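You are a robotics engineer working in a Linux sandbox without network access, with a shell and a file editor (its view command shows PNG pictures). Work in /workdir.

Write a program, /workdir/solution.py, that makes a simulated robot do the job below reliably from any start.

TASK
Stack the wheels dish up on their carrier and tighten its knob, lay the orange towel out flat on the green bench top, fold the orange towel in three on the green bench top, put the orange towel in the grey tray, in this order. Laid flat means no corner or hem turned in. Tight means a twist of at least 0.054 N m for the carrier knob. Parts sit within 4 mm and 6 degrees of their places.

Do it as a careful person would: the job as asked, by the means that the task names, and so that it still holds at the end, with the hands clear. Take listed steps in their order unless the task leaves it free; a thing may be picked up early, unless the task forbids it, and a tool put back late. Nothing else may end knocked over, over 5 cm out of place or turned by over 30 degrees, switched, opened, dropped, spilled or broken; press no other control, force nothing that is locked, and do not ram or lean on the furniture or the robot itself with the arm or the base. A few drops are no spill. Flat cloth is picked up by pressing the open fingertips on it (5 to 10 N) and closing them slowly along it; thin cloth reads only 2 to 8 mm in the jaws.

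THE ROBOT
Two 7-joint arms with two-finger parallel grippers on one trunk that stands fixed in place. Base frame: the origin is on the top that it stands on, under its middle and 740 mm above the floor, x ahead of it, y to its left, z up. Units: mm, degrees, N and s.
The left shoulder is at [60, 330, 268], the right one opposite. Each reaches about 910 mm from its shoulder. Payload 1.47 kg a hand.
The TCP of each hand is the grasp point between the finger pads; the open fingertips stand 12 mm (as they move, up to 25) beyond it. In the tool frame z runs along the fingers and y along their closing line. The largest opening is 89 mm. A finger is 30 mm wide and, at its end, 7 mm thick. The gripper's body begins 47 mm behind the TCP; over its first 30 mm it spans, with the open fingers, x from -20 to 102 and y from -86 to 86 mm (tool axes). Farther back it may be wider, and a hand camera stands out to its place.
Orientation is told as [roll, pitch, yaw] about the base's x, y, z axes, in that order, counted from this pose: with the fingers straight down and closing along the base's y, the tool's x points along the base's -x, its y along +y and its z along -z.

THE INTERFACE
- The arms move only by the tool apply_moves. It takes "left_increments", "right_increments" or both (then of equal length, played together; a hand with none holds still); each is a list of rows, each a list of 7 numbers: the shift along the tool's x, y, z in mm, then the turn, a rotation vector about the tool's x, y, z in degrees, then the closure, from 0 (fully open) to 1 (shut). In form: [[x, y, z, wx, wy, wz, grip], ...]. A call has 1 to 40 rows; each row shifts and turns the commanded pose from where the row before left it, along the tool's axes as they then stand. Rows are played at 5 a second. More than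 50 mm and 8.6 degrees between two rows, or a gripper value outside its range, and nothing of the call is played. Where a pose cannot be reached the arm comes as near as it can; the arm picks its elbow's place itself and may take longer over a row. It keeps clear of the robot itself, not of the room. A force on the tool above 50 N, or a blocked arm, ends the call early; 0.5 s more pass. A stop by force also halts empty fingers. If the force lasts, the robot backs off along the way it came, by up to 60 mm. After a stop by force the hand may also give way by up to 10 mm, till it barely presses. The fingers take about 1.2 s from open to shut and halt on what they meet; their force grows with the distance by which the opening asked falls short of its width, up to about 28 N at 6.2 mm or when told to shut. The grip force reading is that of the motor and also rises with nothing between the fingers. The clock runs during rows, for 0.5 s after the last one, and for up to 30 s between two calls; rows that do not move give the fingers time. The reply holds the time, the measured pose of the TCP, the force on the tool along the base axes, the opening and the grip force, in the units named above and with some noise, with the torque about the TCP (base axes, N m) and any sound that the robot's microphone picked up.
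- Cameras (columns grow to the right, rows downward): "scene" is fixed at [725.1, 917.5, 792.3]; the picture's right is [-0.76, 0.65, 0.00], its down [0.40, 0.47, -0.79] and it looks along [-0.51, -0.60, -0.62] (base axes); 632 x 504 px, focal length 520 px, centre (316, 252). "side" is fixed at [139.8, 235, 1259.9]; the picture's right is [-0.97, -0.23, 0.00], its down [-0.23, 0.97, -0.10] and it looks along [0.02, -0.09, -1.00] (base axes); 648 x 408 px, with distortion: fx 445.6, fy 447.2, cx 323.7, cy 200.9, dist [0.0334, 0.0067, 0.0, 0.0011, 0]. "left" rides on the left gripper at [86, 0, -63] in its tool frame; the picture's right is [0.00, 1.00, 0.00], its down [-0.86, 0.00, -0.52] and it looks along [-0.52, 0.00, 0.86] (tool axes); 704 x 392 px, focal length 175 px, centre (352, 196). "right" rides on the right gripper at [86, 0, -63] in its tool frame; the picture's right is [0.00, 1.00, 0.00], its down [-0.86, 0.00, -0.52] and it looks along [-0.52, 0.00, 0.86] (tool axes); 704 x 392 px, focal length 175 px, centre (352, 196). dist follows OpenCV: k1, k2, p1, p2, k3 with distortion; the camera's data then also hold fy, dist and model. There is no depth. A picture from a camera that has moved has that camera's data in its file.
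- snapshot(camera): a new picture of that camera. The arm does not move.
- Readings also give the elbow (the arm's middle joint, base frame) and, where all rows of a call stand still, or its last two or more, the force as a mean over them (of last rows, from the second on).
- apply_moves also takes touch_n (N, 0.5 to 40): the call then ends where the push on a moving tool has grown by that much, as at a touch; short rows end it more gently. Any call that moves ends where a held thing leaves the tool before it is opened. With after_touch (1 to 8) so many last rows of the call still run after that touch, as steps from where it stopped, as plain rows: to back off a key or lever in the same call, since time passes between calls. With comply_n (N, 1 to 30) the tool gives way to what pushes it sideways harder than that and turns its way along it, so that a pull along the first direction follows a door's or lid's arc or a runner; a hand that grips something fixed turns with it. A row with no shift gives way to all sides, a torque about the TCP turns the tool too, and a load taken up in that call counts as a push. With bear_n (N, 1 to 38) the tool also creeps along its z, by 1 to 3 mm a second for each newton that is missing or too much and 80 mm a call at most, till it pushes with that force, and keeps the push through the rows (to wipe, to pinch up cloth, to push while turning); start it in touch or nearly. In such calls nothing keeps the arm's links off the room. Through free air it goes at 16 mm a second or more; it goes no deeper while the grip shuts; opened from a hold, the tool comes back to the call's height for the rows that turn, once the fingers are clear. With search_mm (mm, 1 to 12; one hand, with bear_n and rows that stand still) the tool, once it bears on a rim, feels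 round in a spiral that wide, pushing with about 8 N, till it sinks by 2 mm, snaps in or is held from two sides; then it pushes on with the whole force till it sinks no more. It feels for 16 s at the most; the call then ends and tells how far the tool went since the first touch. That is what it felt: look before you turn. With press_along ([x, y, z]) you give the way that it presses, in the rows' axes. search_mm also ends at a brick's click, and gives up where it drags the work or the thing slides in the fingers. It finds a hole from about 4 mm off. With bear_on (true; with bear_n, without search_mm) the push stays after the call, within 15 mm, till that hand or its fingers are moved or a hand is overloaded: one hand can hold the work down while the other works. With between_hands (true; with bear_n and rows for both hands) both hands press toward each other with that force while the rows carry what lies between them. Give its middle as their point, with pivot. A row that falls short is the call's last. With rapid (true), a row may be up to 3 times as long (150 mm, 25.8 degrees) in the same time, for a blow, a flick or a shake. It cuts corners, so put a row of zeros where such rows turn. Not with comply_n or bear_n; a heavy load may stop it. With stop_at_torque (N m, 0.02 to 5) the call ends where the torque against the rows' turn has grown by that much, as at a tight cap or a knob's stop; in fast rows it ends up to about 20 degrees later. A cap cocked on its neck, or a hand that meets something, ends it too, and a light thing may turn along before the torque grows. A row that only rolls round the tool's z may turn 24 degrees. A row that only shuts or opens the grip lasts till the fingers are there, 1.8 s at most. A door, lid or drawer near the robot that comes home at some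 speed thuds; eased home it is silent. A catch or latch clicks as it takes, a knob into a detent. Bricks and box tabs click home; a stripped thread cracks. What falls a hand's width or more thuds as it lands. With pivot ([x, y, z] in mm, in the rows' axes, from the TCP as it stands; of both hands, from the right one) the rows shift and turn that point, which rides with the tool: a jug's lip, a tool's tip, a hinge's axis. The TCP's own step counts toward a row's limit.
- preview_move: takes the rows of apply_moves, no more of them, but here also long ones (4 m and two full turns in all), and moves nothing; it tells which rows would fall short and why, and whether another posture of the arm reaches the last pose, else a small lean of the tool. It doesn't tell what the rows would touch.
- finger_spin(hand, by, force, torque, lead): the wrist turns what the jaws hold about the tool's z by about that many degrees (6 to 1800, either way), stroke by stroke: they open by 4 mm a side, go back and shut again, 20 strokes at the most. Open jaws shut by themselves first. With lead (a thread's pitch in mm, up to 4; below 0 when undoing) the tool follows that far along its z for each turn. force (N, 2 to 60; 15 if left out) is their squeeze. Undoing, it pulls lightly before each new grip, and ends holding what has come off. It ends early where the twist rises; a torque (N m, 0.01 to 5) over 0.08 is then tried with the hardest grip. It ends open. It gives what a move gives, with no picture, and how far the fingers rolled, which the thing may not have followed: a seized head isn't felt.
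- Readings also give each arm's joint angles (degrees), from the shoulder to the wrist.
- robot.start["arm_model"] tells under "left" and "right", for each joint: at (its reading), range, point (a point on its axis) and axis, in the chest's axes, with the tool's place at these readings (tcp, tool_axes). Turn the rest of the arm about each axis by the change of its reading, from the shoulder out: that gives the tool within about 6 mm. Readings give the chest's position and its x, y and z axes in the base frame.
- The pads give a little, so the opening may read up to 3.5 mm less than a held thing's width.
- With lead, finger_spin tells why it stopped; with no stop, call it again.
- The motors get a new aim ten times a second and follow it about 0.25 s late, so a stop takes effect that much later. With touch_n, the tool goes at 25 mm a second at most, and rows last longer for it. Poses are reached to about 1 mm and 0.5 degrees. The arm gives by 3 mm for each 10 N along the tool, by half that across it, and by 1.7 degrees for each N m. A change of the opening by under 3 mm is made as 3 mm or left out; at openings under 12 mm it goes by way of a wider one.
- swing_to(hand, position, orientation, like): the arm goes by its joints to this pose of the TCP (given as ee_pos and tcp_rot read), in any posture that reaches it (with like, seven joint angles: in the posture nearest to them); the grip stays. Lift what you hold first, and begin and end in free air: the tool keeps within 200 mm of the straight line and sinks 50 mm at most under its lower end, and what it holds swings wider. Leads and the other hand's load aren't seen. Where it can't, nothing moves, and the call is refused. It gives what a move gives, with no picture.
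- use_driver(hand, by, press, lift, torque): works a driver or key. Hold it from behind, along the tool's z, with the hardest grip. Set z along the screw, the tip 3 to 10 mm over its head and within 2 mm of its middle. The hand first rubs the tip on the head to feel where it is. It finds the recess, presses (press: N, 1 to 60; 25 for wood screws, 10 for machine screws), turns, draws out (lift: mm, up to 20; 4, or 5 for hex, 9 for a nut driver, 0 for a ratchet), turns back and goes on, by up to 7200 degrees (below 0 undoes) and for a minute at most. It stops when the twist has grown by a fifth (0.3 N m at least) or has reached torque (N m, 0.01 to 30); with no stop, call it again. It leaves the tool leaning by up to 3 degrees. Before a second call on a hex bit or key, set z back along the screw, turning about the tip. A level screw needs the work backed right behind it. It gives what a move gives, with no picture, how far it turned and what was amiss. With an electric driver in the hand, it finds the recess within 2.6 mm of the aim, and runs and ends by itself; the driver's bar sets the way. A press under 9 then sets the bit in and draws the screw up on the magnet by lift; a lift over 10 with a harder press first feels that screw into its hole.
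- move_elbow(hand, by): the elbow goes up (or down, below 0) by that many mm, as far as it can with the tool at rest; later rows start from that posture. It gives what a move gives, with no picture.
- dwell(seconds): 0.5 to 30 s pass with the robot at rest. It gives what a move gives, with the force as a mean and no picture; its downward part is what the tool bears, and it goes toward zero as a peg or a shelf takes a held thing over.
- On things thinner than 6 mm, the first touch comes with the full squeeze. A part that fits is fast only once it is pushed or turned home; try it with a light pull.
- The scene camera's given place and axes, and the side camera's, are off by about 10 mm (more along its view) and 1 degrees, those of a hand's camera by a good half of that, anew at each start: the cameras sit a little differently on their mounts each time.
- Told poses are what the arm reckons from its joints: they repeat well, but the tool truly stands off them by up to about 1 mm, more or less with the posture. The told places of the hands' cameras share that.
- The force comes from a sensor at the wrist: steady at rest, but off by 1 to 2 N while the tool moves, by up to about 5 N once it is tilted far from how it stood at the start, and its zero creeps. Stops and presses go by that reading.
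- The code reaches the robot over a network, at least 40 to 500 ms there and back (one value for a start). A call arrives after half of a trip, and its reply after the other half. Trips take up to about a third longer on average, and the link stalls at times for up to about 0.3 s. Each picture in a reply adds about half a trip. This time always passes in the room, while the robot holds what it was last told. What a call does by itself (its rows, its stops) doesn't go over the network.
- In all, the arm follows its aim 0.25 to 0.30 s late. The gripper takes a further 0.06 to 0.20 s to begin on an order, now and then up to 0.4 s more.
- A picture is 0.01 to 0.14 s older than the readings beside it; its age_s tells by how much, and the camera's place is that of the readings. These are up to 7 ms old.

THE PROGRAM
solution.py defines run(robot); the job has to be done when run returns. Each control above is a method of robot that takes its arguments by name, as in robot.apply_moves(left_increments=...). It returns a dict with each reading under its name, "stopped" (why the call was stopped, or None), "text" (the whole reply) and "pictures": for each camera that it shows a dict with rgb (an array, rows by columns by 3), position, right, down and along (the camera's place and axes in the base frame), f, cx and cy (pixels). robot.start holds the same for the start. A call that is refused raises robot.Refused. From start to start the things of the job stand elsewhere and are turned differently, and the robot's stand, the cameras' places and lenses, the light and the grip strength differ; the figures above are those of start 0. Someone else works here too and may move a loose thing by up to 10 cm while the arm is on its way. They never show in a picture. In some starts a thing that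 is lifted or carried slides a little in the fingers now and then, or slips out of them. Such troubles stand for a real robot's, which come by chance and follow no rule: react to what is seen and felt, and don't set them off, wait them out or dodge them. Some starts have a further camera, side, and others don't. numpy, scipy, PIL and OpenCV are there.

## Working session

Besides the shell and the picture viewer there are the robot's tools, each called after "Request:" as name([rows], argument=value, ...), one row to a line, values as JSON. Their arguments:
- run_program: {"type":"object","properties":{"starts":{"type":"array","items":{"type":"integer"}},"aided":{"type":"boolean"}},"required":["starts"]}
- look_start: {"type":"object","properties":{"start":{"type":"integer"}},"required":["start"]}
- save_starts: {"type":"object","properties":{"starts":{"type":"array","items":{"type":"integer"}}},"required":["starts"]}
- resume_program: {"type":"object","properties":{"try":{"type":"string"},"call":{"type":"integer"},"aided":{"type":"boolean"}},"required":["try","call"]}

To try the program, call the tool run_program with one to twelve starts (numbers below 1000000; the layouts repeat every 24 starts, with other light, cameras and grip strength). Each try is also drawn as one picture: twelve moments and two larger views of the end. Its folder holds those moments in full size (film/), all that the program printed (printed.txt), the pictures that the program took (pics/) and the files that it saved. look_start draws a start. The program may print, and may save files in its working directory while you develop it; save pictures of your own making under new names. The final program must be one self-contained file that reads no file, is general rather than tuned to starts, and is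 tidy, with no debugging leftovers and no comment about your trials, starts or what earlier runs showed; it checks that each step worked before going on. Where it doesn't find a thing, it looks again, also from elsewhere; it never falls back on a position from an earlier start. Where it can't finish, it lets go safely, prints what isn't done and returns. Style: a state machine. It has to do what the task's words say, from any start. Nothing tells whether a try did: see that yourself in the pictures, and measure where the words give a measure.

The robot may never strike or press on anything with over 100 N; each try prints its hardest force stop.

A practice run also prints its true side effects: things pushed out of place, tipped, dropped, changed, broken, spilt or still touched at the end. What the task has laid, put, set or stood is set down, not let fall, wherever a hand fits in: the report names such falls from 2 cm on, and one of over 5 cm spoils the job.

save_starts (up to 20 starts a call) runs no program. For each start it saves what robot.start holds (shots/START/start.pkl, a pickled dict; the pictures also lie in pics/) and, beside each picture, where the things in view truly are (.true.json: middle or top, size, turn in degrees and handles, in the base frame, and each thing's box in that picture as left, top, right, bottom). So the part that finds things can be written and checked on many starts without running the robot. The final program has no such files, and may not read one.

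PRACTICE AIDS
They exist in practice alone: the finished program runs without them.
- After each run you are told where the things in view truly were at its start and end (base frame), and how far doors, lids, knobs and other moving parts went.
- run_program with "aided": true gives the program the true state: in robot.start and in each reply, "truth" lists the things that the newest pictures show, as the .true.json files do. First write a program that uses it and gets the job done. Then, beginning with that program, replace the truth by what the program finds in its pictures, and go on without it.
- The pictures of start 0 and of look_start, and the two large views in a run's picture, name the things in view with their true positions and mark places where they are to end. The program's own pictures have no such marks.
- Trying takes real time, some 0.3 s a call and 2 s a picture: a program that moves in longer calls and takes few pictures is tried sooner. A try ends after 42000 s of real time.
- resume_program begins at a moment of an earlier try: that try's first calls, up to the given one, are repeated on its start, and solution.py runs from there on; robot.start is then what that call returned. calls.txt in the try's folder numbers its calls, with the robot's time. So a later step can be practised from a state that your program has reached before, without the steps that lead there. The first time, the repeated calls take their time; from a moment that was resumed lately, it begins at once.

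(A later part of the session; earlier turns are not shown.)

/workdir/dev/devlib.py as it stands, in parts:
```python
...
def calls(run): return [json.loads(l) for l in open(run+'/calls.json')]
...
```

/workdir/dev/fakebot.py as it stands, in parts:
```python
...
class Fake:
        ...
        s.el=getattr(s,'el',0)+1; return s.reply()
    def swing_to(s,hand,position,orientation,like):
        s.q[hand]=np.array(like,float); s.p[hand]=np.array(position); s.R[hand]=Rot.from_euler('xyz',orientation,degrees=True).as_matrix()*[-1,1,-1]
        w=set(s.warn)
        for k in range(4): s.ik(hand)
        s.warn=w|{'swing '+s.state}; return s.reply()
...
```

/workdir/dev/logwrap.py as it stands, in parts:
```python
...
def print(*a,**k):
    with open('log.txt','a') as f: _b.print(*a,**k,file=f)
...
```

```bash
cd /workdir && cat > dev/tuck.py <<'EOF'
"""true inward displacement of each corner after each action (^ = raised)"""
import sys,re,json,numpy as np
I=np.array([(-178,-127),(-178,127),(178,127),(178,-127)],float)
def tuck(C):
    best=None
    for m in (1,-1):
        J=I*[1,m]; w=np.ones(4)
        for k in range(12):
            a=J-np.average(J,0,w); b=C[:,:2]-np.average(C[:,:2],0,w); t=np.arctan2((w*(a[:,0]*b[:,1]-a[:,1]*b[:,0])).sum(),(w*(a*b).sum(1)).sum())
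            e=np.linalg.norm(a@np.array([[np.cos(t),np.sin(t)],[-np.sin(t),np.cos(t)]])-b,axis=1); w=1/(3+e)**1.5
        if best is None or e.sum()<best.sum(): best=e
    return ','.join('%d%s%d'%(i,'^' if C[i,2]>2.5 else '_',x) for i,x in enumerate(best) if x>11) or 'ok'
for s in sys.argv[2:]:
    s,*lim=s.split(':'); run=f'/workdir/runs/{sys.argv[1]}_start{s}'; T={};O={}
    for l in open(run+'/calls.json'):
        if '"truth"' in l:
            c=json.loads(l); t=[t for t in c['r'].get('truth') or [] if t['name']=='orange towel']
            if t: T[c['n']]=np.array(t[0]['own_corners']); O[c['n']]=t[0]['lies_open']
    out=[];st=None
    for l in open(run+'/log.txt'):
        w=l.split()
        if w[0]=='DEV' and w[1].endswith('_TOWEL'):
            st,n=w[1],int(w[2])
            if lim and n>int(lim[0]): break
            if st in('LIFT_TOWEL','SMOOTH_TOWEL','FOLD_TOWEL'):
                k=max(k for k in T if k<=n); C=T[k]; out.append('[%s]'%(tuck(C) if O[k]>.8 else O[k]))
            if st=='FOLD_TOWEL' and not lim: break
        if l.startswith('DEV pinch') and st in('LIFT_TOWEL','SMOOTH_TOWEL'):
            d=[np.linalg.norm(C[:,:2]-np.array(eval(m))[:2],axis=1) for m in re.findall(r'array\((\[.*?\])\)',l)]
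            out.append(('| L' if st=='LIFT_TOWEL' else 'd')+''.join(str(x.argmin()) if x.min()<(32 if st=='LIFT_TOWEL' else 99) else 'x' for x in d))
    print(s,' '.join(out))
EOF
python3 dev/tuck.py 016 96 97 98 111 114 110 113 100 102 7 99
```

```text
96 [0.34] | L3x [0.65] | L23 [0.75] | L10 [0_14] d23 [ok]
97 [0.32] | L2x [0_58,1_77,3^71] | L2x [0.76] | L0x [0.79] | Lxx [0.71] | L2 [0.44] | Lxx [0.66] | L10 [0_28,1^43,2_36] d23 [1^16,2_30] d10 [2_14] d10 [ok] d23 [ok] | L23 [1_12,2_14,3_11] d10 [ok] d23 [ok]
98 [0.37] | L23 [3_13] d10 [ok]
111 [0.39] | L23 [1_12,3_11] d10 [ok]
114 [0.42] | L2x [0^25,1^28] | L23 [0^26,1^23,3_28] | L2x [0^21,1^23,3_98] | L23 [0.77] | L10 [0_28,1^14,3^23] d10 [0_23,3^21] d23 [1^15] d23 [1^15] d10 [1^12]
110 [0.42] | L23 [3_17] [3_17] | L10 [ok] d10 [ok] d23 [ok] d23 [ok] d10 [ok]
113 [0.35] | L21 [0.36] | L21 [0.46] | L23 [1^22,3_21] d10 [1^14]
100 [0.3] | Lxx [0.61] | L10 [2^11,3_11] d23 [ok]
102 [0.4] | L23 [3_26] d23 [3_15] d10 [3_14] d10 [3_14] d10 [3_15] | L10 [2_11,3_21] d23 [ok]
7 [0.38] | L2x [0.68] | L1x [0.74] | L23 [ok] d10 [ok]
99 [0.42] | L23 [1^20,2^83,3_35] | L10 [1^24,2_50,3_23] d10 [1^12,2_40,3_31] d10 [2_40,3_33] [2_40,3_33] d23 [2_38,3_29] d10 [2_37,3_33] | L23 [1^13,2_60,3_26] d10 [1^13,2_57,3_18] d10 [1^15,2_58,3_16] d10 [1^13,2_56,3_19] d32 [1^15,2_58,3_13] | L10 [1^12,2_60,3_22] d10 [1^17,2_61,3_20] d10 [0_16,2_56,3_25] d32 [1^22,2_64,3_12] d23 [1^18,2_59] | L23 [1^16,2^60,3_16] d01 [2_43] d10 [2_41] d10 [2_42] d23 [2_29] | L10 [0_15,2_18,3_16] [0_15,2_18,3_16] [0_15,2_18,3_16] [0_15,2_18,3_16] d23 [1^16,2_24] d10 [ok] d32 [1^14]
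```

```bash
cd /workdir && python3 dev/show.py 016_start98 222 230 rjt | cut -c1-230; echo; python3 - <<'EOF'
import json
for s in (96,97,99,100,102,7,110,111,113,114):
    for l in open(f'/workdir/runs/016_start{s}/calls.json'):
        c=json.loads(l); r=c['r']; t=r.get('text','').split('\n')[0]
        if c['name']=='apply_moves' and (('short' in t or 'blocked' in t) or (r.get('stopped') and '50' in r['stopped'])): print(s,c['n'],t[:210])
EOF
```

```text
222 t=468 apply_ left=1 right=1 |r [193.0 -61.9 102.5] [-0 -0 130] w33.4 J[-85 25 146 160 -20 42 129] E[96 -412 552]  
223 t=474 apply_ left=23 rapid=True  
224 t=476 apply_ right=5 rapid=True |r [166.3 52.7 245.1] [-0 0 126] w33.4 J[-75 17 152 129 -9 66 135] E[94 -362 562]  
225 snap camera=right [('carrier', '[387 -47 64]', 0, 77.0), ('h wheel', '[387 -47 79]', 0, -50.0), ('h wheel', '[388 -47 53]', 0, -10.0), ('h wheel', '[387 -47 105]', 0, -8.0), ('h wheel', '[387 -48 27]', 0, -82.0), ('er knob', '
226 t=479 apply_ right=6 rapid=True |r [374.8 -126.4 249.8] [0 0 113] w33.4 J[-92 29 133 132 -22 71 120] E[94 -443 541]  
227 t=480 move_e hand=right by=250 |r [374.8 -126.1 250.6] [0 0 113] w33.4 J[-112 23 149 132 -13 68 111] E[59 -406 556]  right hand out of reach, approached as far as the arm can: row 1
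228 t=483 apply_ right=4 rapid=True |r [409.5 -384.3 255.7] [0 0 99] w33.4 J[-133 36 134 134 -26 75 96] E[-9 -461 526]  
229 t=484 move_e hand=right by=250 |r [408.7 -384.0 255.7] [0 0 99] w33.4 J[-159 27 154 135 -12 70 83] E[-15 -383 551]  right hand out of reach, approached as far as the arm can: row 1
230 t=486 apply_ right=4 rapid=True |r [269.6 -586.3 259.6] [-0 0 85] w33.4 J[-159 54 129 135 -40 87 82] E[-131 -446 465]  

113 81 clock: 149.8
113 100 clock: 189.8
114 37 clock: 58.3
```

```bash
cd /workdir && python3 dev/show.py 016_start98 195 221 rj | grep "|r" | cut -c1-150;  python3 dev/show.py 016_start98 231 233 rj | cut -c1-260; cat dev/short.py | head -20; for s in 97 99 100 102; do grep -B1 "fell short\|blocked\|no clear" runs/016_start$s/log.txt | grep -v "^--" | cut -c1-130 | paste - - | sed "s/^/$s /" | head -8; done
```

```text
195 t=397 apply_ left=1 right=1 |r [241.0 -11.2 26.8] [-0 0 131] w16.0 J[-86 -6 148 150 8 24 104] E[83 -251 554]  
196 t=398 apply_ left=1 right=1 |r [240.9 -11.3 26.9] [-0 0 131] w16.0 J[-86 -6 148 150 8 24 104] E[83 -251 554]  
197 t=400 apply_ left=8 right=8 |r [209.6 -42.7 26.6] [-0 0 131] w16.0 J[-84 1 146 159 -2 22 113] E[85 -290 562]  
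198 t=403 apply_ left=5 right=5 |r [208.8 -44.1 95.4] [0 0 131] w16.0 J[-90 17 151 157 -13 39 121] E[86 -371 562]  
200 t=409 apply_ right=6 rapid=True |r [286.0 156.4 244.6] [0 0 132] w16.0 J[-88 -14 150 99 8 70 107] E[82 -213 541]  
202 t=415 apply_ right=16 rapid=True |r [359.9 -638.7 240.7] [0 0 134] w16.0 J[-149 25 112 122 -25 69 20] E[-4 -425 543]  
208 t=428 move_e hand=left by=250 |r [360.2 -638.3 240.6] [0 0 134] w16.0 J[-149 25 112 122 -25 69 20] E[-4 -425 543]  left hand out of reach, approac
210 t=434 apply_ right=18 rapid=True |r [364.6 87.5 84.6] [0 -0 131] w33.8 J[0 35 59 114 -38 52 129] E[251 -283 492]  
212 t=437 apply_ left=9 right=9 |r [367.2 87.1 26.4] [0 0 130] w33.8 J[6 40 51 114 -44 47 133] E[270 -265 469]  
213 t=438 apply_ left=1 right=1 |r [367.3 87.6 26.4] [0 0 131] w33.8 J[6 41 52 114 -45 47 133] E[272 -267 467]  
214 t=438 apply_ left=1 right=1 |r [367.2 87.8 26.2] [0 0 130] w33.8 J[6 41 52 114 -45 47 133] E[272 -267 467]  
215 t=439 apply_ left=1 right=1 |r [367.3 87.8 26.2] [0 0 130] w33.8 J[6 41 52 114 -45 47 133] E[272 -267 467]  
216 t=440 apply_ left=1 right=1 |r [367.2 87.8 26.3] [0 0 130] w33.8 J[6 41 52 114 -45 47 133] E[272 -267 467]  
217 t=441 apply_ left=1 right=1 |r [367.2 87.8 26.3] [0 0 130] w33.8 J[6 41 52 114 -45 47 133] E[272 -267 467]  
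218 t=458 apply_ left=5 right=5 |r [367.2 88.9 26.3] [-0 0 131] w2.7 J[6 41 52 114 -46 47 133] E[272 -267 467]  
219 t=463 apply_ left=21 right=21 |r [192.8 -61.7 32.9] [-0 -0 130] w2.7 J[-57 14 114 162 -30 26 135] E[127 -344 558]  
220 t=466 apply_ left=4 right=4 |r [192.7 -61.9 79.2] [-0 0 130] w33.4 J[-66 27 124 161 -35 41 140] E[144 -411 542]  
221 t=467 move_e hand=right by=250 |r [192.6 -61.9 78.9] [0 0 130] w33.4 J[-85 20 145 162 -19 36 128] E[96 -387 558]  right hand out of reach, approac
231 t=487 move_e hand=right by=250 |r [269.8 -586.4 260.2] [0 0 85] w33.4 J[-175 42 137 137 -28 78 71] E[-104 -379 512]  right hand out of reach, approached as far as the arm can: row 1
232 t=489 apply_ right=2 rapid=True |r [260.7 -599.5 261.8] [1 1 84] w33.4 J[-174 43 134 135 -31 80 72] E[-107 -387 508] stopped in row 2 (right hand): the arm was blocked (forearm on somethi the right forearm leant on something, up to 88 N
233 t=490 apply_ left=2  
"""calls that fell short or leant: short.py RUN [starts]"""
import sys; sys.path.insert(0,'/workdir/dev')
from devlib import *
I=lambda v:'['+' '.join('%.0f'%x for x in v)+']'
for run in [f'/workdir/runs/{sys.argv[1]}_start{s}' for s in sys.argv[2:]] or sorted(glob.glob(f'/workdir/runs/{sys.argv[1]}*')):
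    k=0
    for c in calls(run):
        r=c['r']; t=[l for l in r.get('text','').split('\n') if 'out of reach' in l or 'leant' in l]
        if t and c['name']!='move_elbow' and k<5:
            k+=1; print(run.split('start')[1],c['n'],*[h[0]+I(r[h+'_ee_pos'])+I(r[h+'_tcp_rot'])+I(r[h+'_joint angles']) for h in('left','right')],t[0][0],t[0][-95:])
97 DEV carry -28.9 [197. 216.   3.  70. 262.]	LAY_TOWEL: an arm fell short
99 DEV drag 797 45.0 -10	SMOOTH_TOWEL: an arm fell short
99 DEV drag 437 45.0 0	SMOOTH_TOWEL: an arm fell short
99 DEV drag 436 45.0 0	SMOOTH_TOWEL: an arm fell short
99 DEV drag 436 45.0 0	SMOOTH_TOWEL: an arm fell short
99 DEV fold 76 0 206	FOLD_TOWEL: an arm fell short
99 DEV CHECK_TOWEL 893 1850.0 4 [135.29120549  71.8380329 ]	CHECK_TOWEL: an arm fell short
99 DEV carry 0.0 [374. 140.   4. 165. 227.]	LAY_TOWEL: an arm fell short
99 DEV CHECK_TOWEL 1174 2586.9 4 [136.37390929  72.55228925]	CHECK_TOWEL: an arm fell short
100 DEV carry -1.1 [154. 252.   4. 415.   0.]	LAY_TOWEL: an arm fell short
100 DEV carry -22.4 [149. 257.   4.  55. 217.]	LAY_TOWEL: an arm fell short
100 DEV outline [314. 112. -28. 344. 262.  94.] True	CHECK_TOWEL: an arm fell short
102 DEV corners [(np.float64(2.7), -17), (np.float64(1.9), -31), (np.float64(1.3), -4), (np.float64(1.2), -15), (np.float64(1.1), -4)]	LIFT_TOWEL: an arm fell short
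102 DEV corners [(np.float64(2.6), -19), (np.float64(1.8), -28), (np.float64(1.5), -40), (np.float64(1.3), -12), (np.float64(1.2), -3)	LIFT_TOWEL: stopped in row 9 (left hand): the arm was blocked (arm near the robot's body); the commanded pose is now the measured 
102 DEV corners [(np.float64(2.7), -20), (np.float64(1.6), -28), (np.float64(1.6), -40), (np.float64(1.3), -3), (np.float64(1.2), -15)	LIFT_TOWEL: stopped in row 9 (left hand): the arm was blocked (arm near the robot's body); the commanded pose is now the measured 
102 DEV corners [(np.float64(2.8), -20), (np.float64(1.8), -28), (np.float64(1.6), -40), (np.float64(1.4), -15), (np.float64(1.4), -3)	LIFT_TOWEL: stopped in row 2 (left hand): the arm was blocked (arm near the robot's body); the commanded pose is now the measured 
102 DEV corners [(np.float64(2.6), -19), (np.float64(2.0), -28), (np.float64(1.5), -40), (np.float64(1.4), -12), (np.float64(1.1), -3)	LIFT_TOWEL: stopped in row 9 (left hand): the arm was blocked (arm near the robot's body); the commanded pose is now the measured 
102 DEV corners [(np.float64(2.8), -19), (np.float64(1.9), -28), (np.float64(1.7), -40), (np.float64(1.4), -15), (np.float64(1.3), -3)	LIFT_TOWEL: stopped in row 1 (left hand): the arm was blocked (arm near the robot's body); the commanded pose is now the measured 
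102 DEV corners [(np.float64(2.3), -15), (np.float64(2.1), -7), (np.float64(2.1), -8), (np.float64(1.7), -7), (np.float64(0.8), -3)]	LIFT_TOWEL: stopped in row 4 (right hand): the arm was blocked (upper arm on something outside); the commanded pose is now the mea
102 DEV outline [219. 160.  45. 359. 259.  98.] True	CHECK_TOWEL: stopped in row 8 (right hand): the arm was blocked (upper arm on something outside); the commanded pose is now the me
```

```bash
cd /workdir && python3 - <<'EOF'
import sys; sys.path.insert(0,'dev')
from devlib import *
import re
I=lambda v:'['+' '.join('%.0f'%x for x in v)+']'
for s in (96,97,99,100,102,7,110,111,113,114):
    last=-9;k=0; J=[]
    for c in calls(f'runs/016_start{s}'):
        r=c['r']
        if 'left_joint angles' in r: J.append([r[h+'_joint angles'][2] for h in('left','right')])
        t=[l for l in r.get('text','').split('\n') if 'out of reach' in l or 'leant' in l or 'blocked' in l or '50 N' in l]
        if t and c['name']!='move_elbow':
            if c['n']-last>25 and k<7:
                k+=1; h='left' if 'left' in t[0][:40] else 'right'; o='right' if h=='left' else 'left'
                print(s,c['n'],h[0]+I(r[h+'_ee_pos'])+I(r[h+'_tcp_rot'])+I(r[h+'_joint angles']),'other',I(r[o+'_ee_pos']),I(r[o+'_joint angles'][:3]),re.sub(r'.*arm can: ','',t[0])[-75:])
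            last=c['n']
    print(s,'share |j3|>90',(np.abs(J)>90).mean(0).round(2), 'swings',sum(c['name']=='swing_to' for c in calls(f'runs/016_start{s}')))
EOF
```

```text
96 252 l[239 -290 32][0 0 137][72 47 3 80 -2 52 32] other [358 -639 240] [-51 -8 5]  (row 1: the arm would meet the other arm; short by 8.0 mm and 8.0 degrees)
96 share |j3|>90 [0. 0.] swings 0
97 199 l[262 308 40][53 6 -31][60 -3 -8 170 -57 60 -111] other [177 76 39] [98 10 -15] w 6: the arm would meet the robot's body; short by 13.0 mm and 0.0 degrees)
97 226 l[255 256 25][50 7 -52][75 -1 -11 171 -65 55 -111] other [143 98 26] [81 20 -18] w 11: the arm would meet the robot's body; short by 5.0 mm and 0.0 degrees)
97 share |j3|>90 [0. 0.] swings 1
99 240 l[220 49 88][1 -15 166][39 -6 16 148 15 50 29] other [412 -0 84] [-105 -17 147] (row 12: the arm would meet the other arm; short by 7.0 mm and 2.0 degrees)
99 580 r[334 30 104][0 0 -39][-82 -10 134 131 10 42 -96] other [447 63 85] [20 13 14] ow 14: the arm would meet the other arm; short by 56.0 mm and 12.0 degrees)
99 678 l[232 -26 129][0 0 -8][53 -6 11 141 2 45 -125] other [413 -100 90] [-9 5 42] row 13: the arm would meet the other arm; short by 20.0 mm and 6.0 degrees)
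99 894 r[335 155 103][0 0 -27][19 35 49 104 -31 56 -72] other [498 206 113] [-11 8 27] row 3: the arm would meet the other arm; short by 70.0 mm and 13.0 degrees)
99 983 l[181 -140 406][0 0 1][-72 -4 146 83 3 93 -106] other [397 -210 405] [-28 -28 34] row 14: the arm would meet the other arm; short by 14.0 mm and 0.0 degrees)
99 1175 r[281 74 110][0 0 -53][60 8 1 129 0 43 -66] other [439 55 101] [-104 -13 139]  (row 1: the arm would meet the other arm; short by 6.0 mm and 1.0 degrees)
99 share |j3|>90 [0.3 0.4] swings 2
100 902 r[181 235 56][-0 0 30][57 36 25 101 -19 48 -120] other [358 638 242] [-23 -9 -21] row 16: the arm would meet the other arm; short by 13.0 mm and 0.0 degrees)
100 962 l[231 309 48][47 16 -28][68 -8 -16 170 -44 63 -126] other [119 143 44] [65 16 19] w 6: the arm would meet the robot's body; short by 13.0 mm and 0.0 degrees)
100 1050 r[286 128 172][-0 0 -38][175 -51 -92 109 -53 77 -43] other [360 640 238] [15 -14 -57] oint 1 at its end (1 is at the shoulder); short by 49.0 mm and 9.0 degrees)
100 share |j3|>90 [0. 0.] swings 0
102 28 l[203 -100 76][0 -21 56][46 24 35 116 -32 65 -25] other [359 -639 239] [-23 -9 -22]  (row 4: the arm would meet the other arm; short by 7.0 mm and 1.0 degrees)
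102 462 l[59 125 34][-15 2 -123][54 -20 34 171 33 43 115] other [173 -18 31] [62 -2 9] rm can't take that pose from this posture; short by 0.0 mm and 3.0 degrees)
102 1104 r[250 -105 109][0 -0 168][170 45 -118 158 47 59 26] other [32 129 86] [112 -37 -29] the right upper arm leant on something, up to 81 N
102 share |j3|>90 [0.  0.1] swings 0
7 share |j3|>90 [0. 0.] swings 0
110 share |j3|>90 [0.  0.2] swings 0
111 share |j3|>90 [0.2 0. ] swings 1
113 81 r[357 -640 243][0 0 134][-10 -10 -34 124 -6 65 5] other [240 200 98] [4 -35 34] stops so far: 1, the hardest at 50 N
113 share |j3|>90 [0. 0.] swings 3
114 37 r[359 -639 240][-0 -0 134][5 -12 -48 123 -10 65 8] other [414 472 53] [-21 6 -9] stops so far: 1, the hardest at 50 N
114 share |j3|>90 [0. 0.] swings 3
```

```bash
cd /workdir && sed -n 24,300p src/d_wheels.py
```

```text
# A kind of part: its size, where its middle lies in the jaws, and how wide they open round it.
Part = namedtuple("Part", "name radius height offset opening mask")
WHEEL = Part("wheel", WHEEL_RADIUS, WHEEL_HEIGHT, (-1.0, 0.0, 18.5), OPEN, View.hub_mask)
KNOB = Part("knob", KNOB_RADIUS, KNOB_HEIGHT, (0.0, 0.0, 20.0), 62.0, View.knob_mask)
Grasp = namedtuple("Grasp", "part hand tilt")

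ROD_CLEARING_TILT = 22.0  # lets the rod pass the palm while the lower two wheels go down
ANY_TILT = (0.0, 11.0, -12.0, ROD_CLEARING_TILT, -25.0, 32.0)
KNOB_TORQUE = 0.08
KNOB_GRIP_LEVEL = STACK_TOP + 32.0  # keeps the fingertips off the top wheel
THREAD_TURNS = 6.3


def grasp_offset(grasp):
    """Where the part's middle lies in the tool frame; a steep grasp keeps the fingertips off the bench."""
    part, slant = grasp.part, math.radians(abs(grasp.tilt))
    deepest = (part.height / 2 - 2.5 - 15.0 * math.sin(slant)) / math.cos(slant)
    return part.offset[:2] + (max(part.offset[2], tip_length(2 * part.radius) - deepest),)


def grasp_pose(grasp, place, bottom, heading):
    """The pose(s) that hold the part level over the place, with its underside at the given height."""
    middle = at_height(place, bottom + grasp.part.height / 2)
    return pose_holding(middle, grasp_offset(grasp), heading, compass(heading) * grasp.tilt)


def attempt_key(grasp, place):
    return (grasp, *np.round(place / 40.0))


class CarrierWork:
    """The states that stack the wheels and screw the knob down."""

    def __init__(self, cell):
        self.cell, self.arms = cell, cell.arms
        self.grasp = self.picked_at = None
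        self.attempts = Counter()  # of each grasp at each place, since the last part went on
        self.knob_is_on = self.knob_is_tight = False

    # Planning.

    def best_heading(self, grasp, place, bottoms):
        """(room, heading) for holding the part over the place at each of the heights."""
        headings = azimuth(grasp.hand, place) + HEADINGS
        present = self.arms.aim[grasp.hand][3]
        headings[np.abs(headings - present).argmin()] = np.clip(present, headings[0], headings[-1])
        poses = np.stack([grasp_pose(grasp, place, bottom, headings) for bottom in bottoms])
        blocks = self.cell.blocks(but=place)
        room = Body(grasp.hand, poses, grasp.part.opening).room(blocks).min(0)
        score = np.minimum(room, 24.0) - 0.02 * np.abs(headings - present)
        if self.cell.towel is not None:
            heap = Block(self.cell.towel, 140.0, 60.0)
            score += 0.1 * np.minimum(heap.distance(point_on(poses[0], CAMERA)) - 30.0, 0.0)
        return room[score.argmax()], headings[score.argmax()]

    def pick_heading(self, grasp, place):
        return self.best_heading(grasp, place, (0.0, 50.0))

    def rod_heading(self, grasp):
        seat = FOOT_HEIGHT + self.cell.stacked * WHEEL_HEIGHT
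        return self.best_heading(grasp, self.cell.carrier, (seat, ROD_TOP + 20.0))

    def tilts_for_rod(self):
        if self.cell.stacked == WHEEL_COUNT:
            return (0.0,)
        return (ROD_CLEARING_TILT,) if self.cell.stacked < 2 else ANY_TILT[:-1]

    def choose_spot(self):
        """A free spot where the held part can be set down, and taken up again for the rod."""
        cell, part = self.cell, self.grasp.part
        onward = max((Grasp(part, hand, tilt) for hand in HANDS for tilt in self.tilts_for_rod()),
                     key=lambda grasp: self.rod_heading(grasp)[0])
        spots = level_grid((130.0, -260.0), (471.0, 521.0), 20.0, 0.0).reshape(-1, 3)[:, :2]
        free = cell.clearance(spots)
        if cell.towel is not None:
            free = np.minimum(free, length(spots - cell.towel) - 140.0)
        reach = np.maximum(*[np.abs(length(spots - SHOULDER[grasp.hand][:2]) - 450.0) for grasp in (self.grasp, onward)])
        merit = np.minimum(free, 85.0) - 0.03 * length(spots - MID_BENCH) - 0.5 * np.maximum(reach - 190.0, 0.0)
        return max(spots[np.argsort(-merit)[:15]],
                   key=lambda spot: min(self.pick_heading(self.grasp, spot)[0], self.pick_heading(onward, spot)[0], 10.0))

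    def choose_grasp(self):
        """(grasp, place, whether the part can go to the rod in that grasp)."""
        part, places = (KNOB, [self.cell.knob]) if self.cell.stacked == WHEEL_COUNT else (WHEEL, self.cell.wheels)
        grasps = [Grasp(part, hand, tilt) for hand in HANDS for tilt in ANY_TILT]
        at_rod = {grasp: self.rod_heading(grasp)[0] for grasp in grasps if grasp.tilt in self.tilts_for_rod()}
        enough = min(max(at_rod.values()) - 1.0, 6.0)
        options = []
        for grasp in grasps:
            for place in places:
                room = self.pick_heading(grasp, place)[0]
                direct = at_rod.get(grasp, -math.inf) >= enough and room >= 4.0
                score = (100.0 * direct + min(room, at_rod[grasp] if direct else room, 20.0) - 0.1 * abs(grasp.tilt)
                         - 0.01 * length(place - self.cell.carrier) - 0.005 * length(place - self.arms.aim[grasp.hand][:2])
                         - 60.0 * max(self.attempts[attempt_key(grasp, place)] - 1, 0))
                options.append((score, grasp, place, direct))
        return max(options, key=lambda option: option[0])[1:]

    # Sensing.

    def holds_part(self):
        grasp = self.grasp
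        return bool(grasp) and self.arms.holds(grasp.hand) and abs(self.arms.width(grasp.hand) - 2 * grasp.part.radius) < 5.0

    def place_in_jaws(self, view):
        """The pixel in the middle of the held part's coloured face."""
        face = point_on(self.arms.pose(self.grasp.hand), np.add(grasp_offset(self.grasp), (0, 0, -10)))
        return patch_middle(self.grasp.part.mask(view), view.project(face))

    def underside(self):
        return point_on(self.arms.pose(self.grasp.hand), grasp_offset(self.grasp))[2] - self.grasp.part.height / 2

    def lower_to(self, bottom, step, force):
        hand = self.grasp.hand
        drop = self.underside() - bottom + self.arms.aim[hand][2] - self.arms.pose(hand)[2]
        return self.arms.move(hand, raised(self.arms.aim[hand], -drop), step=step, touch_n=force)

    def let_go(self, rise):
        hand, opening = self.grasp.hand, min(2 * self.grasp.part.radius + 22.0, OPEN)
        self.arms.move(hand, self.arms.aim[hand], raised(self.arms.aim[hand], rise), opening=opening, step=25.0)

    # States.

    def check_carrier(self):
        cell = self.cell
        view = cell.look_down_on([cell.carrier], 205.0, hands=[self.grasp.hand] if self.grasp else HANDS)
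        if not cell.see_carrier(view):
            raise Setback("the carrier is not where it was")
        self.knob_is_on = any(ring_share(view, view.knob_mask(), cell.carrier, 10.0, STACK_TOP + KNOB_HEIGHT + rise) > 0.7
                              for rise in (0.0, 8.0)) and cell.stacked == WHEEL_COUNT
        if self.knob_is_on:
            return State.CHECK_TOWEL if self.knob_is_tight else State.TIGHTEN_KNOB
        cell.stacked, self.knob_is_tight = count_stack(view, cell.carrier), False
        if cell.stacked < WHEEL_COUNT and not cell.wheels:
            raise Setback("no loose wheel is in view")
        if cell.stacked == WHEEL_COUNT and cell.knob is None:
            raise Setback("the knob is not in view")
        return State.PICK_PART

    def pick_part(self):
        cell, arms = self.cell, self.arms
        grasp, place, direct = self.choose_grasp()
        part, hand = grasp.part, grasp.hand
        heading = self.pick_heading(grasp, place)[1]
        self.attempts[attempt_key(grasp, place)] += 1
        cell.go({hand: grasp_pose(grasp, place, 42.0, heading)}, opening=part.opening)
        seen = (cell.see_wheel if part is WHEEL else cell.see_knob)(hand, place)
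        if seen is None:
            raise Setback(f"the {part.name} is not where it was")
        if length(seen - place) > 9.0:
            return State.PICK_PART
        self.grasp, pose = grasp, grasp_pose(grasp, seen, 0.0, heading)
        arms.settle(hand, raised(pose, 24.0))
        if arms.move(hand, raised(arms.aim[hand], -24.0), step=5.0, touch_n=4.0):
            arms.move(hand, raised(pose, 42.0))
            return State.PICK_PART
        arms.grip(hand, 0.0)
        if not self.holds_part():
            self.let_go(42.0)
            return State.PICK_PART
        self.picked_at = self.place_in_jaws(cell.look(hand))
        cell.wheels = [wheel for wheel in cell.wheels if length(wheel - seen) > 1.0]
        cell.knob = None if part is KNOB else cell.knob
        arms.move(hand, raised(pose, 50.0), step=20.0)
        return State.BRING_OVER_ROD if direct else State.SET_ASIDE

    def set_aside(self):
        """Set the part down, to take it up anew."""
        if not self.holds_part():
            raise Setback(f"the {self.grasp.part.name} slipped out")
        cell, grasp, spot = self.cell, self.grasp, self.choose_spot()
        cell.go({grasp.hand: grasp_pose(grasp, spot, 45.0, self.pick_heading(grasp, spot)[1])}, load=grasp.part.radius)
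        self.lower_to(12.0, 5.0, 6.0)
        self.lower_to(-8.0, 2.0, 3.0)
        self.let_go(60.0)
        if grasp.part is WHEEL:
            cell.wheels.append(spot)
        else:
            cell.knob = spot
        return State.CHECK_CARRIER

    def bring_over_rod(self):
        if not self.holds_part():
            raise Setback(f"the {self.grasp.part.name} slipped out")
        cell, grasp = self.cell, self.grasp
        expected, heading = cell.carrier, self.rod_heading(grasp)[1]
        cell.go({grasp.hand: grasp_pose(grasp, expected, ROD_TOP + 24.0, heading)}, load=grasp.part.radius)
        view = cell.look(grasp.hand)
        slid = length(self.place_in_jaws(view) - self.picked_at)
        print("DEV slid", slid, self.picked_at)
        if slid > 3.0 + 0.5 * len(self.attempts) ** 1.5 or not cell.see_carrier(view):
            return State.SET_ASIDE
        if length(cell.carrier - expected) > 9.0:
            return State.BRING_OVER_ROD
        self.arms.settle(grasp.hand, grasp_pose(grasp, cell.carrier, ROD_TOP + 5.0, heading))
        return State.THREAD_WHEEL if grasp.part is WHEEL else State.START_KNOB

    def thread_wheel(self):
        arms, hand = self.arms, self.grasp.hand
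        seat = FOOT_HEIGHT + self.cell.stacked * WHEEL_HEIGHT
        over_rod = arms.aim[hand][2] + 19.0
        if self.lower_to(max(ROD_TOP - 24.0, seat + 6.0), 3.0, 4.0) and self.holds_part():
            arms.move(hand, *[arms.aim[hand]] * 5, bear_n=8.0, search_mm=5.0)
        for force in (10.0, 14.0, 18.0, 22.0):
            if self.holds_part() and self.underside() > seat + 7.0:
                self.lower_to(seat + 4.0, 5.0, force)
        if self.holds_part() and self.underside() > seat + 1.0:
            self.lower_to(seat - 2.0, 1.5, 4.0)
        if not self.holds_part():
            self.let_go(over_rod - arms.aim[hand][2])
            raise Setback("the wheel slipped out")
        if self.underside() > seat + 12.0:
            arms.move(hand, raised(arms.aim[hand], over_rod - arms.aim[hand][2]), step=10.0)
            return State.SET_ASIDE
        self.let_go(over_rod - arms.aim[hand][2])
        self.attempts.clear()
        return State.CHECK_CARRIER

    def start_knob(self):
        """Set the knob on the rod and run it most of the way down, in long strokes of the wrist."""
        arms, hand = self.arms, self.grasp.hand
        last, first = self.stroke_range(hand, arms.aim[hand])
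        self.roll_to(first, arms.aim[hand][2])
        touched = self.lower_to(ROD_TOP - 8.0, 1.5, 3.0)
        if not self.holds_part():
            raise Setback("the knob slipped out")
        if not touched:
            arms.move(hand, raised(arms.aim[hand], 32.0))
            return State.SET_ASIDE
        to_turn = 360.0 * (THREAD_TURNS - 0.5)
        while True:
            stroke = min(first - last, to_turn)
            to_turn -= stroke
            stopped = self.roll_to(first - stroke, arms.aim[hand][2] - THREAD_PITCH * stroke / 360.0,
                                   stop_at_torque=2.0 * KNOB_TORQUE)
            arms.grip(hand, 2 * KNOB_RADIUS + 15.0)
            if stopped or min(stroke, to_turn) < 45.0:
                return State.TIGHTEN_KNOB
            self.roll_to(first, max(arms.aim[hand][2], KNOB_GRIP_LEVEL))
            arms.grip(hand, 0.0)
            if not self.holds_part():
                self.let_go(40.0)
                raise Setback("the knob came off the rod")

    def tighten_knob(self):
        cell, arms = self.cell, self.arms
        self.grasp = self.grasp if self.grasp and self.grasp.part is KNOB else max(
            (Grasp(KNOB, hand, 0.0) for hand in HANDS), key=lambda grasp: self.rod_heading(grasp)[0])
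        hand = self.grasp.hand
        if length(arms.aim[hand][:2] - cell.carrier) > 4.0 or self.underside() > ROD_TOP + 10.0:
            over = grasp_pose(self.grasp, cell.carrier, ROD_TOP + 30.0, self.rod_heading(self.grasp)[1])
            cell.go({hand: over}, opening=KNOB.opening)
            arms.settle(hand, over)
            self.lower_to(STACK_TOP + 3.0, 5.0, 4.0)
        self.roll_to(np.mean(self.stroke_range(hand, arms.aim[hand])), KNOB_GRIP_LEVEL)
        reply = cell.robot.finger_spin(hand=hand, by=900, force=15, torque=KNOB_TORQUE, lead=THREAD_PITCH)
        arms.take_over(reply, hand)
        self.knob_is_tight = "twist" in (reply["stopped"] or "")
        self.let_go(40.0)
        return State.CHECK_CARRIER

    def stroke_range(self, hand, pose):
        """The least and greatest heading to which the upright hand can roll freely at this pose."""
        turns = np.arange(-360.0, 361.0, 6.0)
        poses = np.tile(pose, (len(turns), 1))
        poses[:, 3] += turns
        room = Body(hand, poses, 2 * KNOB_RADIUS + 15.0).room(self.cell.blocks(but=self.cell.carrier))
        barred = turns[room < min(room[len(turns) // 2] - 10.0, 8.0)]
        return pose[3] + barred[barred < 0].max() + 6.0, pose[3] + barred[barred > 0].min() - 6.0

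    def roll_to(self, heading, z, **options):
        pose = self.arms.aim[self.grasp.hand].copy()
        pose[2:4] = z, heading
        return self.arms.move(self.grasp.hand, pose, turn=23.0, rapid=True, **options)
```

```bash
cd /workdir && (python3 dev/show.py 016_start113 80 81 l; python3 dev/show.py 016_start113 99 100 l;  python3 dev/show.py 016_start114 35 38 l) | cut -c1-250; grep -n "SET_ASIDE\|KNOB" runs/016_start9/log.txt | head -5; grep -B3 -A8 "START_KNOB [0-9]" runs/016_start9/log.txt | cut -c1-120 | head -14
```

```text
80 t=141 apply_ left=10 touch_n=4.0 |l [247.5 196.4 137.4] [0 -11 152] w56.3 F[0.5 -0.3 -0.5] Tz-0.01 g22 stopped in row 10 (left hand): the force on the tool changed by as muc 
81 t=150 apply_ left=5 bear_n=8.0 search_mm=5.0 |l [239.7 200.4 97.8] [0 -10 152] w56.3 F[-2.3 -0.7 -1.8] Tz-0.02 g22 stopped in row 5 (left hand): the force on the tool passed its limit a the left tool went since the first touch: [-3.3, 1.9, -1.6]
99 t=177 apply_ left=10 touch_n=4.0 |l [246.7 203.4 137.6] [0 -22 -156] w56.3 F[0.2 -0.2 0.6] Tz-0.04 g22 stopped in row 10 (left hand): the force on the tool changed by as muc 
100 t=190 apply_ left=5 bear_n=8.0 search_mm=5.0 |l [243.2 201.8 122.1] [-0 -21 -156] w55.2 F[0.8 0.7 -1.1] Tz-0.05 g6 stopped in row 5 (left hand): the force on the tool passed its limit a the left tool went since the first touch: [0.5, 0.3, -3.1]
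35 t=55 apply_ left=3 |l [413.9 472.2 80.0] [0 -22 -69] w23.1 F[0.5 0.2 -0.1] Tz-0.03 g2 stopped in row 3 (left hand): the held thing left the tool; the comman 
36 t=57 apply_ left=10 touch_n=5.0 |l [414.0 472.7 52.1] [0 -22 -69] w0.0 F[0.2 0.2 1.0] Tz-0.03 g14 stopped in row 8 (left hand): the force on the tool changed by as much 
37 t=58 apply_ left=5 |l [414.0 472.0 53.4] [0 -22 -69] w16.5 F[0.4 -0.2 -0.1] Tz-0.03 g0 stopped in row 1 (left hand): the force on the tool passed its limit a 
38 t=59 apply_ right=2  
6:DEV SET_ASIDE 41 69.2 0 [341.27307787 339.49662122]
31:DEV SET_ASIDE 120 199.9 4 [341.53945449 339.36321551]
32:SET_ASIDE: stopped in row 19 (left hand): the held thing left the tool; the commanded pose is now the measured one
39:DEV START_KNOB 144 259.7 4 [341.30098149 339.17812715]
40:START_KNOB: the knob came off the rod
DEV PICK_PART 134 244.6 4 [341.14551329 339.15492706]
DEV BRING_OVER_ROD 141 254.8 4 [341.14551329 339.15492706]
DEV slid 0.6015587499132915 [348.05737536 247.59353111]
DEV START_KNOB 144 259.7 4 [341.30098149 339.17812715]
START_KNOB: the knob came off the rod
DEV FREE_HANDS 155 286.6 4 [341.30098149 339.17812715]
DEV SURVEY 157 289.3 4 [341.30098149 339.17812715]
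DEV CHECK_CARRIER 163 297.2 4 [341.30685732 338.59575427]
CHECK_CARRIER: the knob is not in view
DEV FREE_HANDS 165 300.9 4 [341.84514047 339.15591284]
DEV SURVEY 167 304.3 4 [341.84514047 339.15591284]
DEV CHECK_CARRIER 173 310.7 4 [341.490456   338.42143685]
```

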